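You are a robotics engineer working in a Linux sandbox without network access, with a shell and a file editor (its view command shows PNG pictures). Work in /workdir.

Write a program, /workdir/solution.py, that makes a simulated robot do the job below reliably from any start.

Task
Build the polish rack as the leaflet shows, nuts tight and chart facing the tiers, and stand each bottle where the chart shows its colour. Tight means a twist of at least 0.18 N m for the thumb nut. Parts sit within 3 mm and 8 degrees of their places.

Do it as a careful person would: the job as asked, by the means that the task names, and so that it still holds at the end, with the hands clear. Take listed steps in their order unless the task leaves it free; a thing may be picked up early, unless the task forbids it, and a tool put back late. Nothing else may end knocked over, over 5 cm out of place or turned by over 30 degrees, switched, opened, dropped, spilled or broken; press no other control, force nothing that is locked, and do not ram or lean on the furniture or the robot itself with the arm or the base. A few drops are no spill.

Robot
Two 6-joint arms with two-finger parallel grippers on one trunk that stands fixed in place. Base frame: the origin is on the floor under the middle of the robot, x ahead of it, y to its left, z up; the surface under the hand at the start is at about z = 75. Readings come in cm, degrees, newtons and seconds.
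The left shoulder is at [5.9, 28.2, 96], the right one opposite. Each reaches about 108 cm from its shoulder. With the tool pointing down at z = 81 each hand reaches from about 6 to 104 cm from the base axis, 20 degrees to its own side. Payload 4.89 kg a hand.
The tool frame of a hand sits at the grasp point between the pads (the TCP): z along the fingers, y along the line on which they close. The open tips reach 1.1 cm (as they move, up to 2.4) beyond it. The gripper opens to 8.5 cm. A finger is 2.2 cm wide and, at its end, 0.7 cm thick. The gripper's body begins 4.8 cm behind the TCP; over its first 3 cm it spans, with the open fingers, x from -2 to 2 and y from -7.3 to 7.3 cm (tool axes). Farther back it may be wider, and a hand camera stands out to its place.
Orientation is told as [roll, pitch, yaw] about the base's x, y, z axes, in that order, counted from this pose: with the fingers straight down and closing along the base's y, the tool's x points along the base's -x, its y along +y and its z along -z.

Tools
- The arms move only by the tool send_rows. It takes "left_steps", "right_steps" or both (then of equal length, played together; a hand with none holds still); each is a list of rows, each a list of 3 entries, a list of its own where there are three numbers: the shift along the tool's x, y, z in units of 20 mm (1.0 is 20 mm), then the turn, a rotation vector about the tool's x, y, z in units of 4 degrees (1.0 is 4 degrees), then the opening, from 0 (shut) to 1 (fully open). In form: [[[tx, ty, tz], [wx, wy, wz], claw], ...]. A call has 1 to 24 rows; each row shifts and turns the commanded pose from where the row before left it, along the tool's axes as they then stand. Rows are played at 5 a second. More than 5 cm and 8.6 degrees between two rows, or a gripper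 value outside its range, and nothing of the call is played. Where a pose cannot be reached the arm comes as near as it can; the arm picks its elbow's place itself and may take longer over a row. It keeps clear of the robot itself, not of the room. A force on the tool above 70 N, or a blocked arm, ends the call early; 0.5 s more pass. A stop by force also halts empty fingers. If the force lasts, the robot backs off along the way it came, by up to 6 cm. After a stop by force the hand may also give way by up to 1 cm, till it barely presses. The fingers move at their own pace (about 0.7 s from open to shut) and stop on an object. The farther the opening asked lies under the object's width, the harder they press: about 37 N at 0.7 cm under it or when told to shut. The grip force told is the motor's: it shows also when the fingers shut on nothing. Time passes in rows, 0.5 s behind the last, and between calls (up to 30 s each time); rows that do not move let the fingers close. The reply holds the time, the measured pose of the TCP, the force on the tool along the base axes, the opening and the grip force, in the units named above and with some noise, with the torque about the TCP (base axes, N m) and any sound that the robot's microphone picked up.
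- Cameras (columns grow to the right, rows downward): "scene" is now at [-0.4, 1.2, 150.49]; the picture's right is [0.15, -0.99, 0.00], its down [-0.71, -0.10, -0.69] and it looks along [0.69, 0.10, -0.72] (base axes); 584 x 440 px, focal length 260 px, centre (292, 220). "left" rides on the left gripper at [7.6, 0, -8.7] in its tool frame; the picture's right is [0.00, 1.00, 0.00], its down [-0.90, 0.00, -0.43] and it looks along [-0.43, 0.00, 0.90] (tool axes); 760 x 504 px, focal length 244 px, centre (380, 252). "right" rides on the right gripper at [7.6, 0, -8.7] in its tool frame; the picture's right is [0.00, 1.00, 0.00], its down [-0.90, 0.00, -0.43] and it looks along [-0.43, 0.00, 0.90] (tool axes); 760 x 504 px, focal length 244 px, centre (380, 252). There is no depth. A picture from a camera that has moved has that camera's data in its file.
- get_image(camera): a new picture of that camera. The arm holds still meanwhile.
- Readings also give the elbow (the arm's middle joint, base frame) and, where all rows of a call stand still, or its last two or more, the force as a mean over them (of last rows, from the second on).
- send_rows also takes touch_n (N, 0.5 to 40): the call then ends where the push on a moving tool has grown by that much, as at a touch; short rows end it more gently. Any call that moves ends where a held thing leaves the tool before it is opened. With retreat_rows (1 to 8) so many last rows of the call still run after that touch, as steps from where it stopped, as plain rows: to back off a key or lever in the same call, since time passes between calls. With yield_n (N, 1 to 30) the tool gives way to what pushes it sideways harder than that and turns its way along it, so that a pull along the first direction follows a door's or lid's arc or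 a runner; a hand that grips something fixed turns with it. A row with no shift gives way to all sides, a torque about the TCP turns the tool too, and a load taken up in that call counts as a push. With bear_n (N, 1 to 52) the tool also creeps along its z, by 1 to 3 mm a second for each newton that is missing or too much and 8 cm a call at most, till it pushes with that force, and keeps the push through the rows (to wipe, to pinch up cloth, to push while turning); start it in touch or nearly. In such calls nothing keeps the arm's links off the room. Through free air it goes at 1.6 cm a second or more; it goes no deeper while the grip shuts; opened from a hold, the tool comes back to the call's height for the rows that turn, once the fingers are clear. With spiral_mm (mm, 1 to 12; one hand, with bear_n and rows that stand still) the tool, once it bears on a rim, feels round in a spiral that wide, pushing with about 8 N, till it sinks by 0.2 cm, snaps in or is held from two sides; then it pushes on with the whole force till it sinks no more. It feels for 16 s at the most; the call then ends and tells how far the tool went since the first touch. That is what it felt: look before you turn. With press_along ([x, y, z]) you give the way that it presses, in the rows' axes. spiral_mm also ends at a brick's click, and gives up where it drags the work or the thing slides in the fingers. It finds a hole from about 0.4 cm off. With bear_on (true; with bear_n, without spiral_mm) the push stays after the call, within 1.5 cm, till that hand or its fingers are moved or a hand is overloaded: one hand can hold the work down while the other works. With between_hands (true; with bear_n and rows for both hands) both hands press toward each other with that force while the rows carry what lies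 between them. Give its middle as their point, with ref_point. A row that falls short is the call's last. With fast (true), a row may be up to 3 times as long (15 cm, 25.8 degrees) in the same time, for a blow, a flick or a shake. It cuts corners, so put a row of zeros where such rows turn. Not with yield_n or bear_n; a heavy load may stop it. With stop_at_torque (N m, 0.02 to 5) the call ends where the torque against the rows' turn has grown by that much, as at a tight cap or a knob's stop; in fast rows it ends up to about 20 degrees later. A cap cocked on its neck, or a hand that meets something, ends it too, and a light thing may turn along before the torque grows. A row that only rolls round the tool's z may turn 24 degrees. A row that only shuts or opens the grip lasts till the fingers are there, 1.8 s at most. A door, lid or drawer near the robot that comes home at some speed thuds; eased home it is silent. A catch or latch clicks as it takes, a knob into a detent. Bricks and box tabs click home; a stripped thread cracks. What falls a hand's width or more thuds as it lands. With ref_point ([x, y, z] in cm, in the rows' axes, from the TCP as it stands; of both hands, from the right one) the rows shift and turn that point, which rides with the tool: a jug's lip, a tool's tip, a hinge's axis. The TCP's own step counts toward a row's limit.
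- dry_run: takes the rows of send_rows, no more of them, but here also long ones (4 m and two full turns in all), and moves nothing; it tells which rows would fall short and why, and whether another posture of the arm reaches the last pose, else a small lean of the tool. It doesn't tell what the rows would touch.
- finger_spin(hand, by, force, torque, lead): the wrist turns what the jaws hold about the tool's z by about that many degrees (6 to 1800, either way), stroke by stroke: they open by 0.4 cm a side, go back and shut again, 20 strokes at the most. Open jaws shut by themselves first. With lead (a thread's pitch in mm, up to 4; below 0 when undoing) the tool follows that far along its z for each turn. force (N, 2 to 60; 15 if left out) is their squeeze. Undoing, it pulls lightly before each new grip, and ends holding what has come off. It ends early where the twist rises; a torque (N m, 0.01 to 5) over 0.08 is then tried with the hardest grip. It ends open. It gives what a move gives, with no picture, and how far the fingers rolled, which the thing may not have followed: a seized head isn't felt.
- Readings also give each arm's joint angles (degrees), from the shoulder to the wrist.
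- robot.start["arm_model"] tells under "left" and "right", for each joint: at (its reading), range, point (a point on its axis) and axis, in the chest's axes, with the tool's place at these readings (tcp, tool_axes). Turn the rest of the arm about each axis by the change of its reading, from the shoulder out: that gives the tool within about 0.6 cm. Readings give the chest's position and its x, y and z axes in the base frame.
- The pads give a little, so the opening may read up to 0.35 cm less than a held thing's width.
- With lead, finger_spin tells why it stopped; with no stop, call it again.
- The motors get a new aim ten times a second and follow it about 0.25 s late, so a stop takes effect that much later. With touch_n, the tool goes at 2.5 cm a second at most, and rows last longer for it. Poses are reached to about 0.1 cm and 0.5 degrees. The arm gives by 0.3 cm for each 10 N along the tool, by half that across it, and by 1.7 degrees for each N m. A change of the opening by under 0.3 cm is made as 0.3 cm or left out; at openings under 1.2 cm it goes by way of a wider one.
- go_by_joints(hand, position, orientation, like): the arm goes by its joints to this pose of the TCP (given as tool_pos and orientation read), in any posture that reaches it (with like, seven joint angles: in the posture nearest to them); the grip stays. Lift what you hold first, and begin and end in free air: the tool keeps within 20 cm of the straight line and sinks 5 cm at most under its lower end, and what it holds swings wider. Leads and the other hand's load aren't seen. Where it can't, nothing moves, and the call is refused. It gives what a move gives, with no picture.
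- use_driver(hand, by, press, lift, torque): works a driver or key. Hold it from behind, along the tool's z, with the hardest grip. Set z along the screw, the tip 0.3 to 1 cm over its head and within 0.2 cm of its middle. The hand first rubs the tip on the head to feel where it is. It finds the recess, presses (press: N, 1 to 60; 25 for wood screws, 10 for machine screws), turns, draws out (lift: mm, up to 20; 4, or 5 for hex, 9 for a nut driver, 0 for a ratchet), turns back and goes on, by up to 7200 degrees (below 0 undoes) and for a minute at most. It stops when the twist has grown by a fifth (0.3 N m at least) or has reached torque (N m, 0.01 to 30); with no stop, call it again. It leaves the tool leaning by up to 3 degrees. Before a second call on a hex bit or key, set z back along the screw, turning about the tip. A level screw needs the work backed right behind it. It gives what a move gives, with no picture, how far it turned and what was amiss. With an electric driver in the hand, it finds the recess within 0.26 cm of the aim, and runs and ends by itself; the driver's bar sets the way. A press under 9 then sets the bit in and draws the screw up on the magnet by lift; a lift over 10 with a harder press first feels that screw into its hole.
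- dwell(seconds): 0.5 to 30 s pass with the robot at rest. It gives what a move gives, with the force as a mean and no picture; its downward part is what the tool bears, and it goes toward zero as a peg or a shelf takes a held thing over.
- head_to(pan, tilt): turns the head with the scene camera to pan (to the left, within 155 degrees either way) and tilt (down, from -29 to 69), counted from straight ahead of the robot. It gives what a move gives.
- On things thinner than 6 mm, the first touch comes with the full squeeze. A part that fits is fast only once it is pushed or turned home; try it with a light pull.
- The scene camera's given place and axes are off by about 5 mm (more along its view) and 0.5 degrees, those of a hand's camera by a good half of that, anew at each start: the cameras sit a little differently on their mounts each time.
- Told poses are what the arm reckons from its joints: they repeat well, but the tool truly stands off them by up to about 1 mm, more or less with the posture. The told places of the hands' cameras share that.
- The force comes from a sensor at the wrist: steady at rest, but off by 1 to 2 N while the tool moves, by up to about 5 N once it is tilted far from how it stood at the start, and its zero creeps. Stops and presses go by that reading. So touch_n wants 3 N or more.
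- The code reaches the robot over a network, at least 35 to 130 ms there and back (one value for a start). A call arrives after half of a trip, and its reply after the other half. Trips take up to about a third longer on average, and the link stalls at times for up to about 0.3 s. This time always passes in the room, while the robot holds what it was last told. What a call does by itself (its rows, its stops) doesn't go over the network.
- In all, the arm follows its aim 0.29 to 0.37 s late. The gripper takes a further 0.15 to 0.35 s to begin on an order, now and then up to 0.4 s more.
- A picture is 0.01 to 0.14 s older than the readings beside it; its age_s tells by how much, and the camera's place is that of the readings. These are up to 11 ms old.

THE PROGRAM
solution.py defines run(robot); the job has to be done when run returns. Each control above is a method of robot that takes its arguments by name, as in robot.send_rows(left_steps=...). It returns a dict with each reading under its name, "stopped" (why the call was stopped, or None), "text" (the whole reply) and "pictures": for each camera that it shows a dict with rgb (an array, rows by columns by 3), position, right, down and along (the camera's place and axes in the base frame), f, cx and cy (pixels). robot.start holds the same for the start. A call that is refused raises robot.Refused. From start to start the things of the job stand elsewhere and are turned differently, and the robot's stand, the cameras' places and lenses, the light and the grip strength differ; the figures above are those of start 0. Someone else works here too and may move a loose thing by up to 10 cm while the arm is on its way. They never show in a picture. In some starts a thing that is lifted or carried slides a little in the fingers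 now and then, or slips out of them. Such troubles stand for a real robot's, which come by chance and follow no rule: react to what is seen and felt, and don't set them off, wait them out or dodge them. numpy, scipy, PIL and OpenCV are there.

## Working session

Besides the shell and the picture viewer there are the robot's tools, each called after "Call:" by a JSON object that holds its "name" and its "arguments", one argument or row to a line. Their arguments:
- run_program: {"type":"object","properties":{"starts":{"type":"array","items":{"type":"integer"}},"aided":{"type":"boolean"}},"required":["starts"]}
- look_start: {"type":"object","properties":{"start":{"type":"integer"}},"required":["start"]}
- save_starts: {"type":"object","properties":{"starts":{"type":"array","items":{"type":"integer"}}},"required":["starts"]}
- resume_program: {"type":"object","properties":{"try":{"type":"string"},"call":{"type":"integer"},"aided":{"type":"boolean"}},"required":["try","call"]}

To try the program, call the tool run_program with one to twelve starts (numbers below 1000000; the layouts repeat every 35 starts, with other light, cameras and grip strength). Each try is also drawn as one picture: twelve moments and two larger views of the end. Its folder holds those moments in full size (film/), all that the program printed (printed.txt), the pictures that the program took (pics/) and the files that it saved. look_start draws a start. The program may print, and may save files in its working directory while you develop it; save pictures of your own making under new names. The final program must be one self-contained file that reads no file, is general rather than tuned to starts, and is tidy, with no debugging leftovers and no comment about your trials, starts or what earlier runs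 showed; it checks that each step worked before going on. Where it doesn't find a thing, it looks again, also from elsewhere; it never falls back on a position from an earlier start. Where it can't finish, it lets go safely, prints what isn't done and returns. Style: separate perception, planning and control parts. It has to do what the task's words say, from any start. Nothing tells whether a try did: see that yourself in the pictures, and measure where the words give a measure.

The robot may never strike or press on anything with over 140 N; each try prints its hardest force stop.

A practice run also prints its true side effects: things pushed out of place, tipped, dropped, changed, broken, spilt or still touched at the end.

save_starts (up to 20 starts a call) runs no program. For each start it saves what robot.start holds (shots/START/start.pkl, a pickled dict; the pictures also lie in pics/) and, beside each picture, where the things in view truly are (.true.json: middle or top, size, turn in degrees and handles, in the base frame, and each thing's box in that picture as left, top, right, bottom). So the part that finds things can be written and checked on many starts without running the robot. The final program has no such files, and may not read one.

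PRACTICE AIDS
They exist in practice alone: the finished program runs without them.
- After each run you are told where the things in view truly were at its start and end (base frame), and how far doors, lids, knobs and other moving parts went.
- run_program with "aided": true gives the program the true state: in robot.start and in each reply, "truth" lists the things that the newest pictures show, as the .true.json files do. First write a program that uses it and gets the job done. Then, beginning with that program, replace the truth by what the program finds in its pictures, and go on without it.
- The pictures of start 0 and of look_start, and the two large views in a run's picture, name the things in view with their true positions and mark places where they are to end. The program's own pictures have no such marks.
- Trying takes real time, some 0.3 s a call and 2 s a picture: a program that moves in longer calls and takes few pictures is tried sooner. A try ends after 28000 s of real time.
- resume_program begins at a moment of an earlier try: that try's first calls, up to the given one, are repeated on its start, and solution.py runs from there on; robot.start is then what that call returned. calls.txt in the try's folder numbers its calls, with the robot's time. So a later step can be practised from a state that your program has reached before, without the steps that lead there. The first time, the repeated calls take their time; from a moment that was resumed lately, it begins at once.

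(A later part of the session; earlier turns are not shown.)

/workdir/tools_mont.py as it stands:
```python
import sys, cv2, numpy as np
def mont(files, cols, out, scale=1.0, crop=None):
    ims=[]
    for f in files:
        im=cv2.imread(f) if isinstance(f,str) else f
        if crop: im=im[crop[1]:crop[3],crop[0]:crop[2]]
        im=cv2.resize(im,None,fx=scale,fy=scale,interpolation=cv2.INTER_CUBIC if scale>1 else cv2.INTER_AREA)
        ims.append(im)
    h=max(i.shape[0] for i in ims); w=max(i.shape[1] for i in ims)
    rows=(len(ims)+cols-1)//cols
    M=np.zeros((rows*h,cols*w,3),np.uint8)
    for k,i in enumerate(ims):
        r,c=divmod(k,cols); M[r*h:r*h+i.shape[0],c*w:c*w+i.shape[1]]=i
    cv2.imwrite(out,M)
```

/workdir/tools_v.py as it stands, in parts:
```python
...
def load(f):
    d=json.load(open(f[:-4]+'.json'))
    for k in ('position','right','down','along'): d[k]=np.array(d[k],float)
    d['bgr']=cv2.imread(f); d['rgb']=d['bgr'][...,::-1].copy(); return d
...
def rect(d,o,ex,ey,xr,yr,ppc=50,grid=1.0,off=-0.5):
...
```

View /workdir/tmp/m.png

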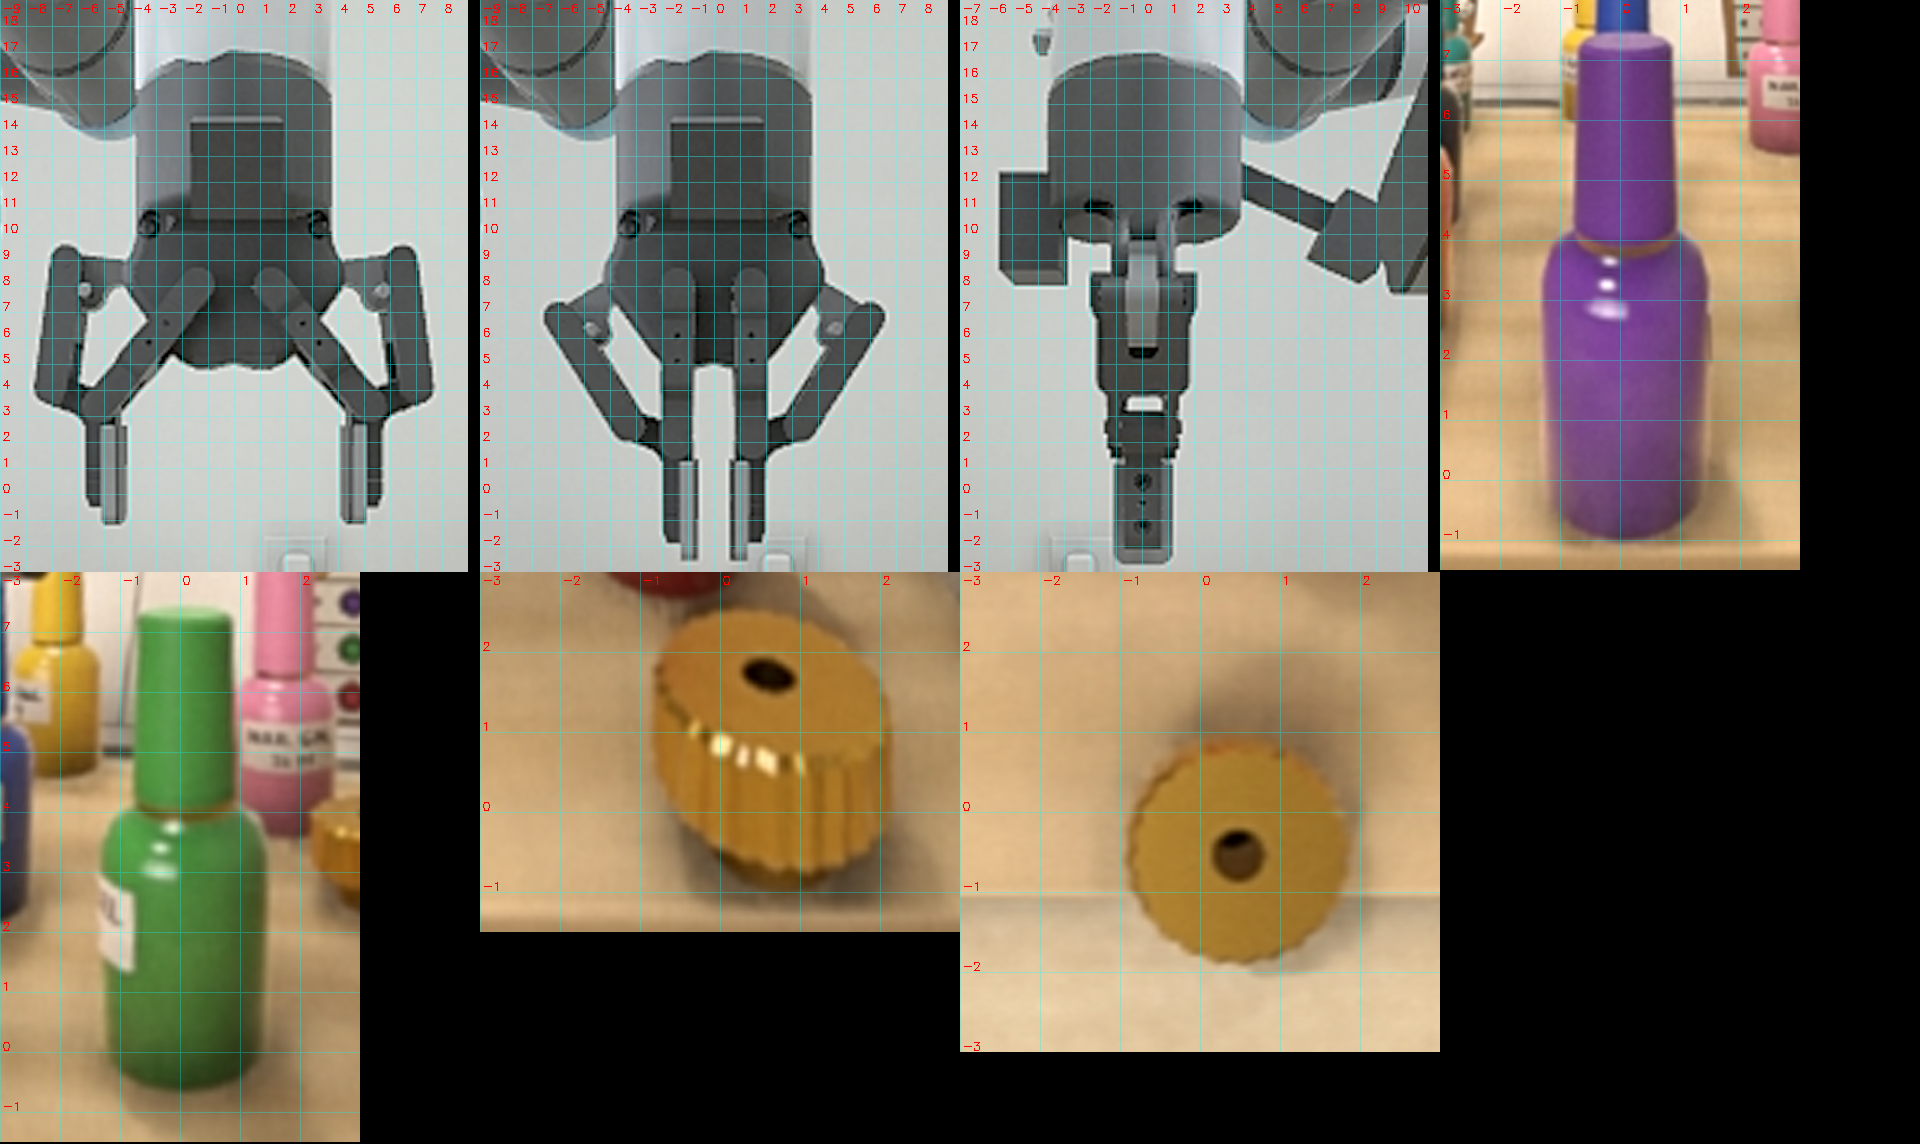

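```bash
cd /workdir
cat > dev/p1_geometry.py <<'E'
"""Builds the polish rack and stands the bottles in it as its colour chart shows.

Lengths are in cm and poses are 4 x 4 matrices. The file has five parts:
geometry and part models, perception, planning, control, and the job itself.
"""
import itertools
from dataclasses import dataclass

import cv2
import numpy as np
from scipy import ndimage
from scipy.spatial.transform import Rotation

# =============================================================================
# Geometry
# =============================================================================

X, Y, Z = np.eye(3)
POINTING_DOWN = np.diag([-1.0, 1.0, -1.0, 1.0])


def unit(vector):
    vector = np.asarray(vector, float)
    return vector / np.maximum(np.linalg.norm(vector, axis=-1, keepdims=True), 1e-9)


def shift(x=0.0, y=0.0, z=0.0):
    pose = np.eye(4)
    pose[:3, 3] = x, y, z
    return pose


def turn(axis, degrees):
    pose = np.eye(4)
    pose[:3, :3] = Rotation.from_rotvec(unit(axis) * np.radians(degrees)).as_matrix()
    return pose


def pose_from_axes(position, x, y, z):
    pose = shift(*position)
    pose[:3, :3] = Rotation.from_matrix(np.column_stack([x, y, z])).as_matrix()
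    return pose


def pose_along(position, z, x_hint):
    """A pose with the given z axis, whose x axis lies as near to the hint as it can."""
    z = unit(z)
    y = unit(np.cross(z, x_hint))
    return pose_from_axes(position, np.cross(y, z), y, z)


def level_pose(position, yaw):
    return shift(*position) @ turn(Z, yaw)


def pose_from_step(step):
    """A pose from three shifts and a rotation vector in radians."""
    pose = shift(*step[:3])
    pose[:3, :3] = Rotation.from_rotvec(step[3:]).as_matrix()
    return pose


def step_between(first, second):
    """The shift and rotation vector that lead from one pose to another, in the axes of the first."""
    change = inverse(first) @ second
    return np.r_[change[:3, 3], Rotation.from_matrix(change[:3, :3]).as_rotvec()]


def inverse(pose):
    result = np.eye(4)
    result[:3, :3] = pose[:3, :3].T
    result[:3, 3] = -pose[:3, :3].T @ pose[:3, 3]
    return result


def transform(pose, points):
    return np.asarray(points, float) @ pose[:3, :3].T + pose[:3, 3]


def place_of(pose):
    return pose[:3, 3].copy()


def yaw_of(pose):
    return float(np.degrees(np.arctan2(pose[1, 0], pose[0, 0])))


def angle_between(first, second):
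    return float(np.degrees(np.arccos(np.clip(unit(first) @ unit(second), -1, 1))))


def tilt_of(pose):
    return angle_between(pose[:3, 2], Z)


def distance(first, second):
    return float(np.linalg.norm(first[:3, 3] - second[:3, 3]))


def turn_between(first, second):
    return float(np.degrees(np.linalg.norm(step_between(first, second)[3:])))


def heading(yaw):
    return np.array([np.cos(np.radians(yaw)), np.sin(np.radians(yaw)), 0.0])


def wrapped(degrees):
    return (degrees + 180.0) % 360.0 - 180.0


def raised(pose, height):
    return shift(z=height) @ pose


E
cat > dev/p2_models.py <<'E'
# =============================================================================
# Models of the parts and of the hand
# =============================================================================
# In every part's own axes x runs to the back of the rack, y along its width, z up.

class Shape:
    """The solids of a part and the edges by which it shows in a picture."""

    SPACING = 0.3

    def __init__(self, name):
        self.name = name
        self.boxes = []
        self.lathes = []
        self.edges = np.zeros((0, 7, 3))

    def add_edge(self, points, tangents, face, other_face=None, brighter=False):
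        """A face is (vector across it, its normal); `brighter` says the first face outshines its neighbour."""
        other_face = other_face or (np.zeros(3), np.zeros(3))
        columns = [points, tangents, *face, *other_face, np.full(3, float(brighter))]
        rows = np.stack([np.broadcast_to(column, np.shape(points)) for column in columns], axis=1)
        self.edges = np.concatenate([self.edges, rows])

    def add_line(self, start, end, face, other_face=None, brighter=False):
        start, end = np.array(start, float), np.array(end, float)
        count = max(2, round(np.linalg.norm(end - start) / self.SPACING + 0.01))
        shares = (np.arange(count)[:, None] + 1) / (count + 1)
        self.add_edge(start + shares * (end - start), unit(end - start), face, other_face, brighter)

    def add_circle(self, centre, radius, count, normal=Z, brighter=True):
        first = unit(np.cross(Y, normal))
        angles = np.linspace(0, 2 * np.pi, count, endpoint=False)[:, None]
        outward = np.cos(angles) * first + np.sin(angles) * np.cross(normal, first)
        self.add_edge(centre + radius * outward, np.cross(normal, outward), (outward * 9, normal), brighter=brighter)

    def add_rim(self, corners, wall=None, brighter=False):
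        """The rim of a level face, anticlockwise seen from above; clockwise, it is the rim of a slot."""
        corners = np.array(corners, float)
        for start, end in zip(corners, np.roll(corners, -1, axis=0)):
            inward = np.cross(Z, unit(end - start))
            wall_face = (-Z * wall, -inward) if wall else None
            self.add_line(start, end, (inward * 2, Z), wall_face, brighter)

    def add_plate(self, outline, thickness_axis):
        """A plate with the given outline on its middle plane, anticlockwise seen from where the axis points."""
        outline = np.array(outline, float)
        half = np.array(thickness_axis) / 2
        normal = unit(half)
        for before, start, end in zip(np.roll(outline, 1, axis=0), outline, np.roll(outline, -1, axis=0)):
            inward = np.cross(normal, unit(end - start))
            for sign in (1, -1):
                self.add_line(start + sign * half, end + sign * half, (inward * 1.5, sign * normal), (-2 * sign * half, -inward))
            self.add_line(start - half, start + half, (end - start, -inward),
                          (before - start, -np.cross(normal, unit(start - before))))

    def add_box(self, low, high):
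        self.boxes.append((np.array(low, float), np.array(high, float)))

    def add_lathe(self, x, y, profile):
        """An upright turned solid; the profile lists (height, radius)."""
        self.lathes.append((np.array([x, y, 0.0]), np.array(profile, float)))


def rectangle(half_x, half_y, z, y=0.0):
    return [(-half_x, y - half_y, z), (half_x, y - half_y, z), (half_x, y + half_y, z), (-half_x, y + half_y, z)]


TABLE_Z = 75.0
TRAY_Z = 75.9
HALF_SPAN = 8.3
BASE_HALF = (8.8, 11.0)
BASE_HEIGHT = 1.6
SLOT_HALF = (6.05, 0.65)
SIDE_THICKNESS = 1.2
TONGUE_HALF, TONGUE_DEPTH = 6.0, 1.3
SIDE_HALF = 8.1
STEP_FRONTS = (-8.1, -3.6, 0.9, 5.4)
STEP_HEIGHTS = (1.5, 4.7, 7.9, 12.9)
PEG_XS = (-5.85, -1.35, 3.15)
PEG_RADIUS, PEG_HEIGHT = 0.4, 1.3
STUD_X, STUD_RADIUS, STUD_HEIGHT = 6.75, 0.3, 2.1
TIER_HALF = (2.1, 9.5)
TIER_HEIGHT = 2.0
TIER_HOLE_RADIUS = 0.46
SOCKET_YS = (4.6, 0.0, -4.6)
SOCKET_RADIUS = 1.48
BAR_HALF = (1.3, 9.5)
BAR_HEIGHT = 0.6
BAR_HOLE_RADIUS = 0.35
PANEL_HALF = (0.3, 4.0)
CHART_HEIGHT = 10.5
DOT_YS = (2.5, 0.0, -2.5)
DOT_HEIGHTS = (3.6, 5.6, 7.6)
DOT_RADIUS = 0.9
NUT_RADIUS, NUT_HEIGHT, NUT_COLLAR, NUT_HOLE_RADIUS = 1.3, 1.8, 0.6, 0.3
BOTTLE_PROFILE = ((0.0, 1.28), (3.1, 1.4), (3.5, 1.32), (3.85, 1.0), (4.0, 0.85), (7.2, 0.78))
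BOTTLE_HEIGHT, BOTTLE_RADIUS, CAP_RADIUS = 7.2, 1.4, 0.82


def base_shape():
    """Its origin is the middle of the top face."""
    shape = Shape("base")
    shape.add_box((-BASE_HALF[0], -BASE_HALF[1], -BASE_HEIGHT), (*BASE_HALF, 0))
    shape.add_rim(rectangle(*BASE_HALF, 0), wall=BASE_HEIGHT)
    for y in (-HALF_SPAN, HALF_SPAN):
        shape.add_rim(rectangle(*SLOT_HALF, 0, y)[::-1], brighter=True)
    return shape


def side_shape():
    """Its origin is the middle of the tongue's root."""
    shape = Shape("side")
    half = SIDE_THICKNESS / 2
    outline = [(-SIDE_HALF, 0, 0), (SIDE_HALF, 0, 0)]
    backs = (*STEP_FRONTS[1:], SIDE_HALF)
    for front, back, height in list(zip(STEP_FRONTS, backs, STEP_HEIGHTS))[::-1]:
        outline += [(back, 0, height), (front, 0, height)]
        shape.add_box((front, -half, 0), (SIDE_HALF, half, height))
    shape.add_plate(outline, -Y * SIDE_THICKNESS)
    shape.add_box((-TONGUE_HALF, -half, -TONGUE_DEPTH), (TONGUE_HALF, half, 0.1))
    for x, z in zip(PEG_XS, STEP_HEIGHTS):
        shape.add_lathe(x, 0, [(z, PEG_RADIUS), (z + PEG_HEIGHT - 0.4, PEG_RADIUS), (z + PEG_HEIGHT, 0.22)])
    shape.add_lathe(STUD_X, 0, [(STEP_HEIGHTS[3], STUD_RADIUS), (STEP_HEIGHTS[3] + STUD_HEIGHT, STUD_RADIUS)])
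    return shape


def tier_shape():
    """Its origin is the middle of the underside."""
    shape = Shape("tier")
    shape.add_box((-TIER_HALF[0], -TIER_HALF[1], 0), (*TIER_HALF, TIER_HEIGHT))
    shape.add_rim(rectangle(*TIER_HALF, TIER_HEIGHT), wall=TIER_HEIGHT, brighter=True)
    for y in (-HALF_SPAN, HALF_SPAN):
        shape.add_circle(np.array([0, y, TIER_HEIGHT]), TIER_HOLE_RADIUS, 24)
    for y in SOCKET_YS:
        shape.add_circle(np.array([0, y, TIER_HEIGHT]), SOCKET_RADIUS, 36)
    return shape


def chart_shape():
    """Its origin is the middle of the bar's underside; the print faces along -x."""
    shape = Shape("chart")
    shape.add_box((-BAR_HALF[0], -BAR_HALF[1], 0), (*BAR_HALF, BAR_HEIGHT))
    shape.add_box((-PANEL_HALF[0], -PANEL_HALF[1], 0), (*PANEL_HALF, CHART_HEIGHT))
    shape.add_rim(rectangle(*BAR_HALF, BAR_HEIGHT), wall=BAR_HEIGHT, brighter=True)
    half = PANEL_HALF[1]
    shape.add_plate([(0, -half, 0.1), (0, half, 0.1), (0, half, CHART_HEIGHT), (0, -half, CHART_HEIGHT)],
                    X * 2 * PANEL_HALF[0])
    for y in (-HALF_SPAN, HALF_SPAN):
        shape.add_circle(np.array([0, y, BAR_HEIGHT]), BAR_HOLE_RADIUS, 28)
    for y, z in itertools.product(DOT_YS, DOT_HEIGHTS):
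        shape.add_circle(np.array([-PANEL_HALF[0], y, z]), DOT_RADIUS, 16, normal=-X, brighter=False)
    return shape


def nut_shape():
    shape = Shape("nut")
    shape.add_lathe(0, 0, [(NUT_COLLAR, NUT_RADIUS), (NUT_HEIGHT, NUT_RADIUS)])
    shape.add_circle(Z * NUT_HEIGHT, NUT_HOLE_RADIUS, 32)
    return shape


def bottle_shape():
    shape = Shape("bottle")
    shape.add_lathe(0, 0, BOTTLE_PROFILE)
    return shape


BASE, SIDE, TIER, CHART, NUT, BOTTLE = (make() for make in (
    base_shape, side_shape, tier_shape, chart_shape, nut_shape, bottle_shape))

FULL_OPENING = 8.5
CAMERA_IN_TOOL = pose_from_axes((7.65, 0, -8.75), Y, (-0.903, 0, -0.43), (-0.43, 0, 0.903))


def tip_reach(opening):
    """How far the finger tips stand beyond the TCP."""
    link = 5.7
    return 2.4 - 0.93 * (link - np.sqrt(link ** 2 - (opening / 2 - 0.5) ** 2))


def finger_blocks(opening):
    """The fingers and the palm as blocks; each is two rectangles (half x, inner y, outer y, z) in tool axes."""
    gap, tip, share = opening / 2, tip_reach(opening), opening / FULL_OPENING
    elbow_y, elbow_z = 6.4 + 1.4 * share - 0.9 * share ** 2, -6.4 - 2.7 * share
    one_side = [
        ((1.1, gap, gap + 0.72, tip), (1.1, gap, gap + 0.72, tip - 3.75)),
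        ((0.8, gap, gap + 1.35, tip - 0.6), (0.8, gap, gap + 1.35, tip - 4.2)),
        ((1.5, gap + 0.15, gap + 1.5, tip - 3.9), (1.5, gap + 0.15, gap + 3.1, tip - 4.9)),
        ((1.8, gap + 0.1, gap + 1.6, tip - 4.6), (1.95, 0.6, 2.2, -8.0)),
        ((1.6, gap + 1.8, gap + 3.2, tip - 4.9), (1.6, elbow_y - 1.6, elbow_y, elbow_z)),
        ((1.6, 3.0, elbow_y, elbow_z + 1.0), (1.6, 3.0, elbow_y, elbow_z - 0.6)),
        ((1.9, 0.0, 2.2, -4.8), (2.0, 0.0, 4.1, -7.8)),
        ((2.0, 0.0, 4.1, -7.8), (2.2, 0.0, 3.8, -10.3)),
    ]
    return [np.array([[(sx * half_x, sign * y, z) for sx in (-1, 1) for y in (inner, outer)]
                      for half_x, inner, outer, z in block])
            for block in one_side for sign in (1, -1)]


E
cat > dev/p3_fit.py <<'E'
# =============================================================================
# Perception: pictures, and fitting a part's edges to them
# =============================================================================

@dataclass(eq=False)
class Item:
    """A part and where it is."""
    shape: Shape
    pose: np.ndarray
    support: float = 0.0
    colour: str = ""

    @property
    def place(self):
        return place_of(self.pose)


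class Mount:
    """How far a camera truly sits from its stated place, in its own axes."""

    def __init__(self):
        self.error = np.eye(4)


class View:
    """A picture with its camera; for a hand's camera, also with what the fingers hide."""

    def __init__(self, picture, mount, tool=None, opening=FULL_OPENING):
        self.rgb = np.asarray(picture["rgb"], np.float32)
        self.mount = mount
        self.stated = pose_from_axes(picture["position"], picture["right"], picture["down"], picture["along"])
        self.focal = picture["f"]
        self.centre = np.array([picture["cx"], picture["cy"]]) - 0.5
        self.tool = tool
        self.open = np.zeros(self.rgb.shape[:2], np.uint8)
        self.open[3:-3, 3:-3] = 1
        if tool is not None:
            for block in finger_blocks(opening):
                self.hide(transform(tool, block.reshape(-1, 3)))

    @property
    def camera(self):
        return self.stated @ self.mount.error

    @property
    def eye(self):
        return place_of(self.camera)

    def project(self, points):
        """Pixels and depths of points."""
        local = transform(inverse(self.camera), points)
        depth = local[..., 2]
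        return self.centre + self.focal * local[..., :2] / np.maximum(depth, 0.5)[..., None], depth

    def rays(self, pixels):
        slopes = (np.asarray(pixels, float) - self.centre) / self.focal
        return unit(np.concatenate([slopes, np.ones_like(slopes[..., :1])], axis=-1) @ self.camera[:3, :3].T)

    def hide(self, points):
        hull = cv2.convexHull(np.round(self.project(points)[0]).astype(np.int32))
        cv2.fillConvexPoly(self.open, hull, 0)
        cv2.polylines(self.open, [hull], True, 0, 5)

    def sample(self, pixels, image=None, interpolation=cv2.INTER_LINEAR):
        image = self.rgb if image is None else image
        flat = np.asarray(pixels, np.float32).reshape(-1, 2)
        padded = np.zeros((len(flat) // 512 + 1, 512, 2), np.float32)
        padded.reshape(-1, 2)[:len(flat)] = flat
        values = cv2.remap(image, padded, None, interpolation, borderMode=cv2.BORDER_CONSTANT)
        return values.reshape(-1, *image.shape[2:])[:len(flat)].reshape(*np.shape(pixels)[:-1], *image.shape[2:])

    def shows(self, points):
        pixels, depth = self.project(points)
        return (self.sample(pixels, self.open, cv2.INTER_NEAREST) > 0) & (depth > 1)


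def hidden_by(item, eye, points, margin):
    """Which points the item's solids, grown by the margin, hide from the eye."""
    into_item = inverse(item.pose)
    start = transform(into_item, eye)
    span = transform(into_item, points) - start
    span[np.abs(span) < 1e-9] = 1e-9
    hidden = np.zeros(len(points), bool)
    for low, high in item.shape.boxes:
        first, second = (low - margin - start) / span, (high + margin - start) / span
        enter, leave = np.minimum(first, second).max(axis=1), np.maximum(first, second).min(axis=1)
        hidden |= (enter < leave) & (enter < 1) & (leave > 0)
    for centre, profile in item.shape.lathes:
        offset = (start - centre)[:2]
        closest = -(span[:, :2] @ offset) / (span[:, :2] ** 2).sum(axis=1)
        for (bottom, lower), (top, upper) in zip(profile, profile[1:]):
            first, second = (bottom - start[2]) / span[:, 2], (top + min(margin, 0) - start[2]) / span[:, 2]
            enter, leave = np.maximum(np.minimum(first, second), 0), np.minimum(np.maximum(first, second), 1)
            miss = np.linalg.norm(offset + span[:, :2] * np.clip(closest, enter, leave)[:, None], axis=1)
            hidden |= (enter < leave) & (miss < min(lower, upper) + margin)
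    return hidden


def lathe_outline(centre, profile, eye):
    """Edge rows for the outline of a turned solid as the eye sees it."""
    toward = (eye - centre) * (1, 1, 0)
    reach = max(np.linalg.norm(toward), 1e-6)
    front, across = toward / reach, np.cross(Z, toward / reach)
    rows = []
    for (bottom, lower), (top, upper) in zip(profile, profile[1:]):
        slope = (upper - lower) / (top - bottom)
        for share in np.arange(0.5, (count := max(1, round((top - bottom) / 0.22)))) / count:
            z, radius = bottom + share * (top - bottom), lower + share * (upper - lower)
            cosine = (radius + slope * (eye[2] - z)) / reach
            for sign in (1, -1) if abs(cosine) < 0.9 else ():
                outward = cosine * front + sign * np.sqrt(1 - cosine ** 2) * across
                rows.append((centre + radius * outward + z * Z, unit(Z + slope * outward), -outward))
    for (z, radius), whole in ((profile[0], False), (profile[-1], eye[2] > profile[-1, 0])):
        for angle in np.linspace(0, 2 * np.pi, int(10 + 20 * radius), endpoint=False) if radius > 0.5 else ():
            outward = np.cos(angle) * front + np.sin(angle) * across
            facing = np.cos(angle) * reach > radius
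            if whole or facing == ((z == profile[0, 0]) == (eye[2] > z)):
                rows.append((centre + radius * outward + z * Z, np.cross(Z, outward), -outward))
    edges = np.zeros((len(rows), 7, 3))
    edges[:, :3] = np.reshape(rows, (-1, 3, 3))
    return edges


def visible_edges(view, item, blockers=()):
    """The item's edge points that the view can show: their numbers, places, picture normals and known contrast."""
    eye = transform(inverse(item.pose), view.eye)
    edges = np.concatenate([item.shape.edges, *(lathe_outline(*lathe, eye) for lathe in item.shape.lathes)])
    points = transform(item.pose, edges[:, 0])
    pixels, _ = view.project(points)

    def picture_step(vectors):
        return (view.project(points + 0.01 * vectors @ item.pose[:3, :3].T)[0] - pixels) * 100

    along = picture_step(edges[:, 1])
    normals = unit(along[:, ::-1] * (1, -1))
    widths = [(picture_step(edges[:, column]) * normals).sum(axis=1) for column in (2, 4)]
    normals *= np.where(widths[0] < 0, -1, 1)[:, None]
    facing = [((eye - edges[:, 0]) * edges[:, column]).sum(axis=1) > 0 for column in (3, 5)]
    usable = view.shows(points) & (facing[0] | facing[1] | ~edges[:, 3].any(axis=1))
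    usable &= np.linalg.norm(along, axis=1) > 1.5
    for seen, width in zip(facing, widths):
        usable &= ~(seen & (np.abs(width) < 3.5) & (np.abs(width) > 0.4))
    usable &= ~hidden_by(item, view.eye, points, -0.06)
    for other in blockers:
        if other is not item:
            usable &= ~hidden_by(other, view.eye, points, 0.08)
    numbers = np.flatnonzero(usable)
    return numbers, points[numbers], normals[numbers], (edges[numbers, 6, 0] > 0) & facing[0][numbers]


def search_edges(view, pixels, normals, rising, reach, image=None):
    """Offset along each normal to the best edge within reach, and that edge's strength."""
    offsets = np.arange(-reach - 3, reach + 3.1, 0.5)
    lines = pixels[:, None] + offsets[None, :, None] * normals[:, None]
    sideways = normals[:, None, ::-1] * (1, -1)
    profile = sum(view.sample(lines + k * sideways, image, cv2.INTER_CUBIC) for k in (-0.8, 0, 0.8)) / 3
    slope = ndimage.gaussian_filter1d(profile.reshape(*lines.shape[:2], -1), 1.6, axis=1, order=1, mode="nearest") * 2
    strength = np.sqrt((slope ** 2).mean(axis=2))
    peak = np.zeros(strength.shape, bool)
    peak[:, 1:-1] = (strength[:, 1:-1] >= strength[:, :-2]) & (strength[:, 1:-1] > strength[:, 2:])
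    peak &= (np.abs(offsets) <= reach) & (~rising[:, None] | (slope.sum(axis=2) > 0))
    peak &= view.sample(lines, view.open, cv2.INTER_NEAREST) > 0
    merit = peak * strength * np.exp(-(offsets / reach) ** 2)
    rows, best = np.arange(len(pixels)), np.clip(merit.argmax(axis=1), 1, len(offsets) - 2)
    before, at, after = (strength[rows, best + k] for k in (-1, 0, 1))
    fraction = np.clip(0.5 * (before - after) / np.minimum(before - 2 * at + after, -1e-6), -1, 1)
    return offsets[best] + 0.5 * fraction, at * (merit.max(axis=1) > 0)


def freedom(x=1e3, y=1e3, z=1e3, roll=1e3, pitch=1e3, yaw=1e3):
    """How far (cm, degrees) a fit may be expected to move a part along and about its own axes."""
    return np.array([x, y, z, *np.radians([roll, pitch, yaw])])


FREE = freedom()
FLAT = freedom(z=0.004, roll=0.01, pitch=0.01)
LEVEL = freedom(roll=0.01, pitch=0.01)
MOUNT_FREEDOM = freedom(0.1, 0.1, 0.1, 0.2, 0.2, 0.2)
COARSE_TO_FINE = (9, 9, 6, 4, 3, 2, 2, 2)
FINE = (4, 3, 2, 2, 2)


def fit(items, views, freedoms, reaches=COARSE_TO_FINE, blockers=(), mount=None, images=None):
    """Moves the items (and the camera mount, if given) till their edges lie on those in the views.

    Each item's support becomes the share of its visible edges that were found.
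    """
    anchors = [item.pose.copy() for item in items]
    size = 6 * len(items) + 6
    stiffness = 1 / np.concatenate([*freedoms, MOUNT_FREEDOM]) ** 2
    for reach in reaches:
        normal_matrix, gradient = np.diag(stiffness), np.zeros(size)
        gradient[:-6] = np.concatenate([step_between(item.pose, anchor) for item, anchor in zip(items, anchors)])
        gradient[-6:] = step_between(mount.error, np.eye(4)) if mount else 0
        gradient *= stiffness
        for index, item in enumerate(items):
            found = total = 0
            columns = np.r_[6 * index:6 * index + 6, size - 6:size]
            for number, view in enumerate(views):
                _, points, normals, rising = visible_edges(view, item, [*items, *blockers])
                if len(points) < 6:
                    continue
                offsets, strength = search_edges(view, view.project(points)[0], normals, rising, reach,
                                                 images[number] if images else None)
                found += np.sum((strength > 2.5) & (np.abs(offsets) < 1.0))
                total += len(points)
                weights = np.clip((strength - 1.5) / 10, 0, 1) / (1 + (offsets / (0.2 * reach)) ** 2)
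                slopes = edge_slopes(view, item, points, normals)
                slopes[:, 6:] *= view.mount is mount
                normal_matrix[np.ix_(columns, columns)] += slopes.T @ (slopes * weights[:, None])
                gradient[columns] += slopes.T @ (weights * offsets)
            item.support = found / max(total, 30)
        steps = np.linalg.solve(normal_matrix, gradient).reshape(-1, 6)
        for item, step in zip(items, steps):
            item.pose = item.pose @ pose_from_step(step)
        if mount:
            mount.error = mount.error @ pose_from_step(steps[-1])


def edge_slopes(view, item, points, normals):
    """Pixels that each edge point moves along its normal per unit step of the item, and of the camera."""
    local = transform(inverse(view.camera), points)
    in_camera = np.column_stack([normals, -(normals * local[:, :2]).sum(axis=1) / local[:, 2]])
    in_camera *= view.focal / local[:, 2:]
    in_item = in_camera @ view.camera[:3, :3].T @ item.pose[:3, :3]
    lever = transform(inverse(item.pose), points)
    return np.column_stack([in_item, np.cross(lever, in_item), -in_camera, -np.cross(local, in_camera)])


E
cat > devlib.py <<'E'
import glob, json, pickle, sys, os, time
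for _f in sorted(glob.glob('/workdir/dev/p[0-9]*.py')): exec(compile(open(_f).read(),_f,'exec'))
import tools_v
from tools_mont import mont
def file_view(f, mount, opening=8.5):
    d=tools_v.load(f)
    cam=pose_from_axes(d['position'],d['right'],d['down'],d['along'])
    v=View(d,mount,None if 'scene' in f else cam@inverse(CAMERA_IN_TOOL),opening); v.file=f
    return v
def overlay(view, items, zoom=2, blockers=(), crop=True, mask=False, pad=15):
    im=np.clip(view.rgb[...,::-1],0,255).astype(np.uint8).copy()
    if mask: im[view.open==0]=im[view.open==0]//2+np.array([0,0,90],np.uint8)
    im=cv2.resize(im,None,fx=zoom,fy=zoom,interpolation=cv2.INTER_CUBIC); al=[]
    for it in items:
        _,P,N,r=visible_edges(view,it,[*items,*blockers])
        if not len(P): continue
        uv=view.project(P)[0]; o,s=search_edges(view,uv,N,r,2); al.append(uv)
        for p,oo,ss in zip(uv,o,s):
            c=(0,255,0) if ss>2.5 and abs(oo)<1 else (0,0,255)
            cv2.circle(im,tuple(np.round(((p+0.5)*zoom-0.5)*16).astype(int).tolist()),14,c,-1,cv2.LINE_AA,4)
    if crop and al:
        al=np.concatenate(al); lo=np.maximum((al.min(0)-pad)*zoom,0).astype(int); hi=((al.max(0)+pad)*zoom).astype(int)
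        im=im[lo[1]:hi[1],lo[0]:hi[0]]
    return im
def show(it):
    e=Rotation.from_matrix(it.pose[:3,:3]).as_euler('xyz',degrees=True)
    return f"{it.shape.name}{' '+it.colour if it.colour else ''} {it.place.round(2).tolist()} {e.round(2).tolist()} s={it.support:.2f}"
def fitto(ims,w=620,h=460):
    return [cv2.resize(i,None,fx=min(w/i.shape[1],h/i.shape[0]),fy=min(w/i.shape[1],h/i.shape[0]),interpolation=cv2.INTER_AREA) for i in ims]
E
cat > tmp/m1.py <<'E'
exec(open('/workdir/devlib.py').read())
ml,mr=Mount(),Mount()
ml.error=pose_from_step(np.load('tmp/he0_left.npy')); mr.error=pose_from_step(np.load('tmp/he0_right.npy'))
VL=[file_view(f,ml) for r in ('003','005') for f in sorted(glob.glob(f'runs/{r}_start0/pics/*_left.png'))[1:]]
items=[Item(BASE,level_pose((62.8,10.5,76.6),-1))]+[Item(TIER,level_pose((x,y,75.9),a+90)) for x,y,a in [(66.3,42.7,-5),(65.8,35.4,-4),(65.3,28.1,-3)]]+[Item(SIDE,level_pose((x,y,77.6),-4)) for x,y in [(67,53.1),(66.7,48.6)]]
t=time.time()
fit(items,VL,[LEVEL]*4+[FREE]*2,mount=ml); print(time.time()-t)
for i in items: print(show(i))
print(step_between(np.eye(4),ml.error)*[1,1,1,57.3,57.3,57.3])
mont(fitto([overlay(VL[i],items,mask=True,crop=False) for i in (1,5)],950,700),2,'tmp/m.png')
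E
python3 tmp/m1.py
```

```text
3.097057819366455
base [62.75, 10.47, 76.59] [0.02, 0.0, -1.09] s=0.99
tier [66.3, 42.66, 75.91] [0.0, -0.0, 84.85] s=1.00
tier [65.77, 35.38, 75.91] [0.0, 0.0, 85.85] s=0.99
tier [65.25, 28.1, 75.91] [0.0, 0.0, 86.86] s=0.99
side [67.06, 53.01, 77.5] [0.05, 0.54, -3.85] s=0.83
side [66.69, 48.38, 77.48] [-1.42, 0.63, -4.96] s=0.75
[-0.28088898 -0.12798521 -0.35049791 -0.08098605 -0.37608919  0.06785751]
```

View /workdir/tmp/m.png

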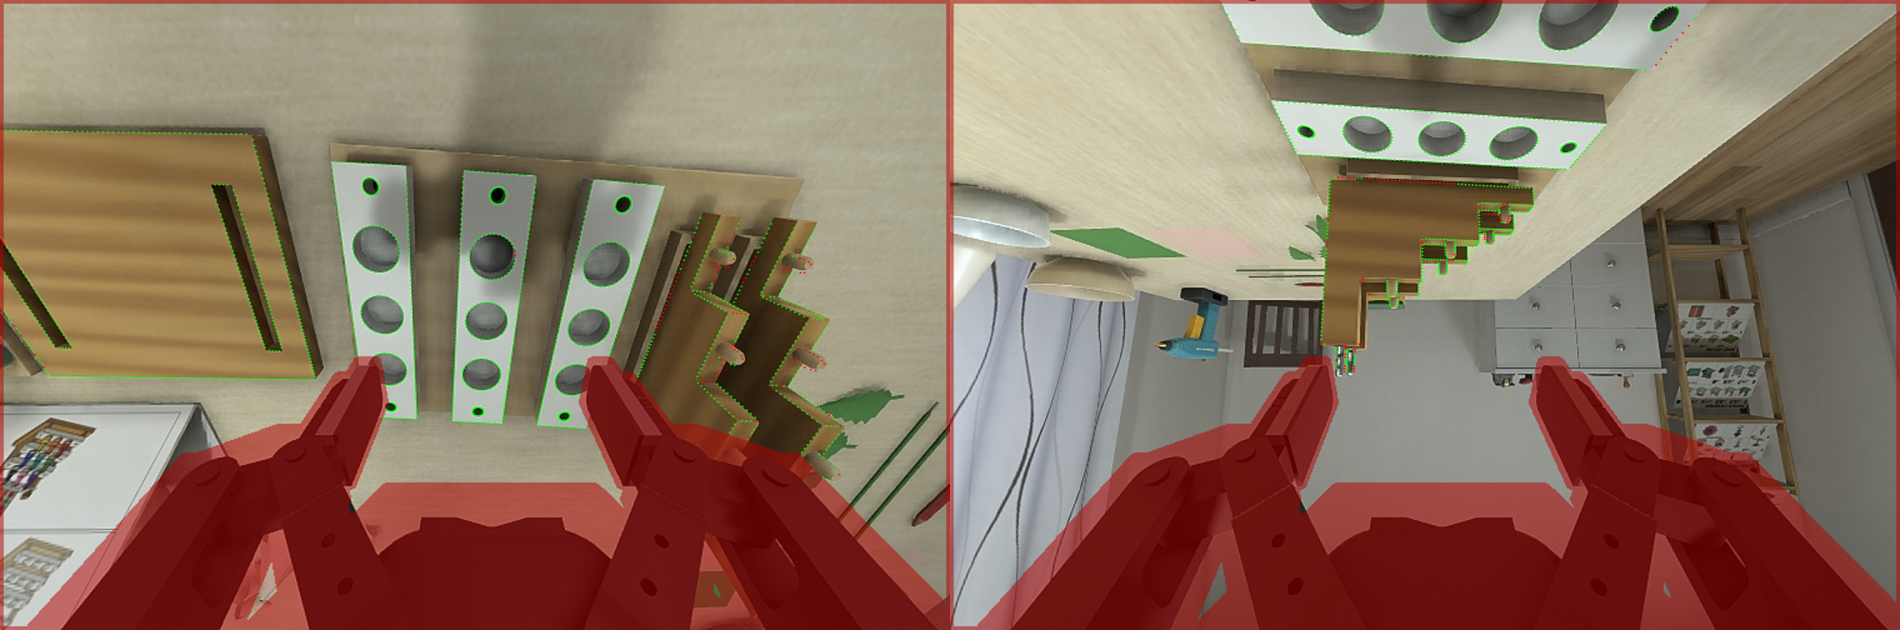

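```bash
cd /workdir; cat >> devlib.py <<'E'
def measure(items, views, maker, params, rounds=10, free=FREE, blockers=()):
    """params: list of (global name, index or None). returns after printing"""
    G=globals()
    def get(p):
        v=G[p[0]]; return v if p[1] is None else (v[p[1]] if not isinstance(p[1],tuple) else v[p[1][0]][p[1][1]])
    def put(p,x):
        if p[1] is None: G[p[0]]=x
        elif isinstance(p[1],tuple): v=[list(r) for r in G[p[0]]]; v[p[1][0]][p[1][1]]=x; G[p[0]]=v
        else: v=list(G[p[0]]); v[p[1]]=x; G[p[0]]=tuple(v)
    def alledges(sh,eye): return np.concatenate([sh.edges,*(lathe_outline(*l,eye) for l in sh.lathes)])
    for r in range(rounds):
        reach=[8,6,5,4,3,3][r] if r<6 else 2
        sh=maker()
        for it in items: it.shape=sh
        alts=[]
        for p in params:
            x=get(p); put(p,x+1e-4); alts.append(maker()); put(p,x)
        n=len(params)+6*len(items); A=np.eye(n)*1.0; b=np.zeros(n)
        for k,it in enumerate(items):
            A[len(params)+6*k:len(params)+6*k+6,len(params)+6*k:len(params)+6*k+6]+=np.diag(1/free**2)
            for v in views:
                num,P,N,ris=visible_edges(v,it,[*items,*blockers])
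                if len(P)<6: continue
                uv=v.project(P)[0]; o,s=search_edges(v,uv,N,ris,reach)
                w=np.clip((s-1.5)/10,0,1)/(1+(o/(0.25*reach))**2)
                J=np.zeros((len(P),n)); J[:,len(params)+6*k:len(params)+6*k+6]=edge_slopes(v,it,P,N)[:,:6]
                eye=transform(inverse(it.pose),v.eye); n0=len(alledges(sh,eye))
                for j,a in enumerate(alts):
                    E=alledges(a,eye)
                    if len(E)==n0: J[:,j]=((v.project(transform(it.pose,E[num,0]))[0]-uv)*N).sum(1)/1e-4
                A+=J.T@(J*w[:,None]); b+=J.T@(w*o)
        d=np.linalg.solve(A,b)
        for p,x in zip(params,d): put(p,get(p)+x)
        for k,it in enumerate(items): it.pose=it.pose@pose_from_step(d[len(params)+6*k:][:6])
    print({f'{p[0]}{"" if p[1] is None else p[1]}':round(float(get(p)),3) for p in params})
    fit(items,views,[free]*len(items),FINE,blockers)
    for i in items: print('  ',show(i))
E
cat > tmp/m2.py <<'E'
exec(open('/workdir/tmp/m1.py').read().split('t=time')[0])
fit(items[:4],VL,[LEVEL]*4,mount=ml,blockers=items)
I=lambda n,k:[(n,i) for i in range(k)]
measure(items[:1],VL,base_shape,I('BASE_HALF',2)+I('SLOT_HALF',2)+[('HALF_SPAN',None)],blockers=items)
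measure(items[1:4],VL,tier_shape,I('TIER_HALF',2)+I('SOCKET_YS',3)+[('HALF_SPAN',None),('SOCKET_RADIUS',None),('TIER_HOLE_RADIUS',None)],blockers=items)
G=globals()
def mk():
    G['STEP_FRONTS']=(-SIDE_HALF,*STEP_FRONTS[1:]); return side_shape()
measure(items[4:],VL,mk,I('STEP_FRONTS',4)[1:]+I('STEP_HEIGHTS',4)+I('PEG_XS',3)+[(n,None) for n in 'SIDE_HALF SIDE_THICKNESS PEG_RADIUS PEG_HEIGHT STUD_X STUD_RADIUS'.split()],blockers=items,rounds=14)
VR=[file_view(f,mr) for r in ('003','005','006') for f in sorted(glob.glob(f'runs/{r}_start0/pics/*_right.png'))[1:] if not (r=='006' and '027'<f[-13:-10]<'040')]
bs=[Item(BOTTLE,level_pose((x,y,75.9),0)) for x,y in [(57.9,-24.7),(56.4,-7.5),(71.6,-11.2),(57.2,-18.5),(69.5,-4.9),(61.5,-12.7),(52.4,-12.9),(68.1,-18.9),(61.5,-6.5)]]
ch=Item(CHART,level_pose((61.5,-30.7,75.9),-90))
nuts=[Item(NUT,level_pose((52.2,-24.9,75.9),0)),Item(NUT,level_pose((62.6,-21.4,75.9),0))]
al=bs+nuts+[ch,items[0]]
fit([items[0],ch]+nuts+bs,VR,[LEVEL]*2+[FLAT]*11,mount=mr,blockers=al); print(step_between(np.eye(4),mr.error)*[1,1,1,57.3,57.3,57.3], show(items[0]))
measure([ch],VR,chart_shape,I('BAR_HALF',2)+I('PANEL_HALF',2)+I('DOT_YS',3)+I('DOT_HEIGHTS',3)+[(n,None) for n in 'BAR_HEIGHT BAR_HOLE_RADIUS CHART_HEIGHT DOT_RADIUS HALF_SPAN'.split()],blockers=al,free=FLAT)
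measure(nuts,VR,nut_shape,[(n,None) for n in 'NUT_RADIUS NUT_HEIGHT NUT_COLLAR NUT_HOLE_RADIUS'.split()],blockers=al,free=FLAT)
measure(bs,VR,bottle_shape,[('BOTTLE_PROFILE',(i,1)) for i in range(6)]+[('BOTTLE_PROFILE',(5,0))],blockers=al,free=FLAT)
mont(fitto([overlay(VL[5],items[5:],3),overlay(VR[8],[ch],3),overlay(VR[-5],nuts+bs,3)]),3,'tmp/m.png')
E
python3 tmp/m2.py
```

```text
{'BASE_HALF0': 8.796, 'BASE_HALF1': 10.979, 'SLOT_HALF0': 6.055, 'SLOT_HALF1': 0.644, 'HALF_SPAN': 8.3}
   base [62.75, 10.48, 76.6] [0.06, 0.04, -1.09] s=0.99
{'TIER_HALF0': 2.104, 'TIER_HALF1': 9.506, 'SOCKET_YS0': 4.603, 'SOCKET_YS1': 0.003, 'SOCKET_YS2': -4.598, 'HALF_SPAN': 8.303, 'SOCKET_RADIUS': 1.467, 'TIER_HOLE_RADIUS': 0.447}
   tier [66.3, 42.66, 75.91] [0.04, -0.08, 84.87] s=1.00
   tier [65.77, 35.38, 75.91] [0.07, 0.02, 85.87] s=0.99
   tier [65.25, 28.1, 75.92] [0.06, 0.05, 86.87] s=0.99
{'STEP_FRONTS1': -3.604, 'STEP_FRONTS2': 0.985, 'STEP_FRONTS3': 5.603, 'STEP_HEIGHTS0': 1.844, 'STEP_HEIGHTS1': 5.03, 'STEP_HEIGHTS2': 8.219, 'STEP_HEIGHTS3': 13.209, 'PEG_XS0': -6.009, 'PEG_XS1': -1.417, 'PEG_XS2': 3.181, 'SIDE_HALF': 8.172, 'SIDE_THICKNESS': 1.184, 'PEG_RADIUS': 0.402, 'PEG_HEIGHT': 1.374, 'STUD_X': 6.754, 'STUD_RADIUS': 0.095}
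   side [67.08, 53.02, 77.16] [-0.08, 0.02, -4.08] s=0.88
   side [66.73, 48.51, 77.17] [-0.12, 0.01, -4.09] s=0.89
[-9.42335052e-02 -1.26376569e-01 -1.68750875e-01 -1.07307583e-04
 -5.67654680e-02  7.87359865e-02] base [62.77, 10.51, 76.62] [0.06, 0.04, -0.99] s=0.97
{'BAR_HALF0': 1.307, 'BAR_HALF1': 9.506, 'PANEL_HALF0': 0.297, 'PANEL_HALF1': 4.136, 'DOT_YS0': 2.611, 'DOT_YS1': 0.013, 'DOT_YS2': -2.586, 'DOT_HEIGHTS0': 3.385, 'DOT_HEIGHTS1': 5.486, 'DOT_HEIGHTS2': 7.587, 'BAR_HEIGHT': 0.779, 'BAR_HOLE_RADIUS': 0.326, 'CHART_HEIGHT': 10.463, 'DOT_RADIUS': 0.908, 'HALF_SPAN': 8.302}
   chart [61.51, -30.71, 75.92] [-0.02, -0.04, -90.0] s=0.94
{'NUT_RADIUS': 1.271, 'NUT_HEIGHT': 1.921, 'NUT_COLLAR': 0.722, 'NUT_HOLE_RADIUS': 0.291}
   nut [52.02, -25.02, 75.91] [0.0, 0.0, 0.0] s=0.84
   nut [62.63, -21.5, 75.89] [-0.0, -0.0, -0.0] s=0.25
{'BOTTLE_PROFILE(0, 1)': 1.222, 'BOTTLE_PROFILE(1, 1)': 1.359, 'BOTTLE_PROFILE(2, 1)': 1.342, 'BOTTLE_PROFILE(3, 1)': 1.056, 'BOTTLE_PROFILE(4, 1)': 0.862, 'BOTTLE_PROFILE(5, 1)': 0.785, 'BOTTLE_PROFILE(5, 0)': 7.156}
   bottle [57.9, -24.71, 75.89] [-0.01, 0.0, -0.0] s=0.78
   bottle [56.41, -7.54, 75.92] [0.01, 0.0, 0.0] s=0.78
   bottle [71.58, -11.22, 75.89] [-0.01, 0.0, -0.0] s=0.86
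   bottle [57.22, -18.52, 75.9] [-0.0, 0.02, -0.0] s=0.79
   bottle [69.5, -4.93, 75.9] [0.0, -0.01, 0.0] s=0.90
   bottle [61.48, -12.73, 75.9] [-0.0, -0.01, -0.0] s=0.81
   bottle [52.4, -12.93, 75.92] [0.0, 0.01, 0.0] s=0.79
   bottle [68.07, -18.92, 75.91] [-0.01, 0.01, -0.0] s=0.78
   bottle [61.52, -6.51, 75.89] [0.0, 0.0, 0.0] s=0.77
```

View /workdir/tmp/m.png

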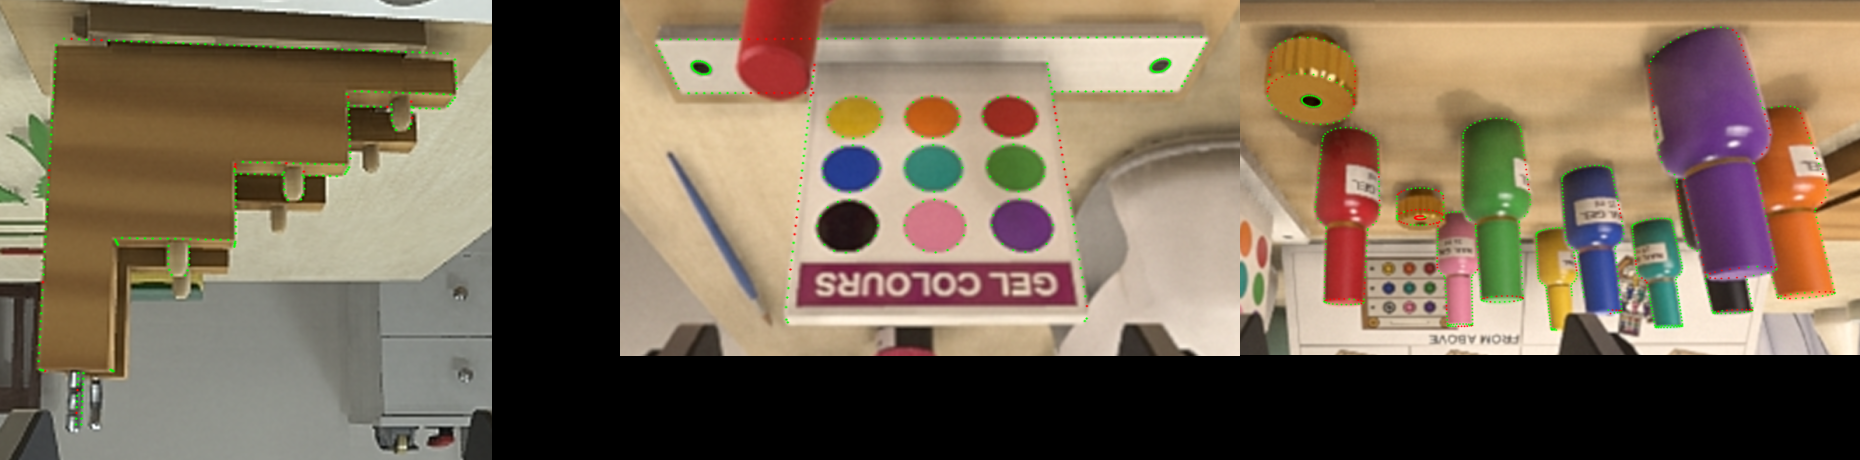

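```bash
cd /workdir; python3 - <<'E'
import re
s=open('dev/p2_models.py').read()
for a,b in [("6.0, 1.3\n","6.0, 1.2\n"),("SIDE_HALF = 8.1","SIDE_HALF = 8.2"),("(-8.1, -3.6, 0.9, 5.4)","(-8.2, -3.6, 1.0, 5.6)"),("(-5.85, -1.35, 3.15)","(-6.0, -1.4, 3.2)"),
 ("0.4, 1.3\n","0.4, 1.4\n"),("6.75, 0.3, 2.1","6.9, 0.3, 2.2"),("TIER_HOLE_RADIUS = 0.46","TIER_HOLE_RADIUS = 0.45"),("SOCKET_RADIUS = 1.48","SOCKET_RADIUS = 1.47"),
 ("BAR_HEIGHT = 0.6","BAR_HEIGHT = 0.8"),("BAR_HOLE_RADIUS = 0.35","BAR_HOLE_RADIUS = 0.33"),("(0.3, 4.0)","(0.3, 4.1)"),("(2.5, 0.0, -2.5)","(2.6, 0.0, -2.6)"),("(3.6, 5.6, 7.6)","(3.4, 5.5, 7.6)"),
 ("1.3, 1.8, 0.6, 0.3","1.28, 1.9, 0.7, 0.29"),("((0.0, 1.28), (3.1, 1.4), (3.5, 1.32), (3.85, 1.0), (4.0, 0.85), (7.2, 0.78))","((0.0, 1.23), (3.1, 1.37), (3.5, 1.33), (3.85, 1.05), (4.0, 0.86), (7.18, 0.785))")]:
    assert a in s,a; s=s.replace(a,b)
open('dev/p2_models.py','w').write(s)
E
cat > tmp/m3.py <<'E'
exec(open('/workdir/tmp/m1.py').read().split('t=time')[0])
fit(items[:4],VL,[LEVEL]*4,mount=ml,blockers=items)
sd=[Item(SIDE,level_pose((x,y,77.5),-4.08)) for x,y in [(67.08,53.02),(66.73,48.51)]]
fit(sd,VL,[FREE]*2,FINE,blockers=items[:4]); print([show(i) for i in sd])
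def R(v,T,ex,ey,xr,yr,ppc):
    C=v.camera; d=dict(position=C[:3,3],right=C[:3,0],down=C[:3,1],along=C[:3,2],f=v.focal,cx=380,cy=252,bgr=v.rgb[...,::-1].astype(np.uint8).copy())
    return tools_v.rect(d,T[:3,3],T[:3,:3]@ex,T[:3,:3]@ey,xr,yr,ppc)
ims=[R(VL[5],sd[1].pose,X,Z,(5,9),(12,16),100),R(VL[11],sd[1].pose@shift(z=15.1),X,Y,(5,9),(-2,2),100),R(VL[5],sd[1].pose@shift(y=-.6),X,Z,(-9,-4),(-2,3),80)]
mr.error=pose_from_step(np.array([-.094,-.126,-.169,0,-.001,.0014]))
VR=[file_view(f,mr) for f in ['runs/006_start0/pics/044_right.png','runs/003_start0/pics/039_right.png','runs/006_start0/pics/053_right.png']]
ims+=[R(VR[0],shift(62.6,-21.5,75.9),-Y,Z,(-2,2),(-1,3),100),R(VR[1],shift(62.6,-21.5,77.8),X,Y,(-2,2),(-2,2),100),R(VR[2],shift(62.6,-21.5,77.8),X,Y,(-2,2),(-2,2),100)]
mont(ims,3,'tmp/m.png')
E
python3 tmp/m3.py
```

```text
['side [67.07, 53.05, 77.48] [0.19, -0.02, -4.01] s=0.89', 'side [66.71, 48.52, 77.49] [-0.1, 0.08, -4.15] s=0.85']
```

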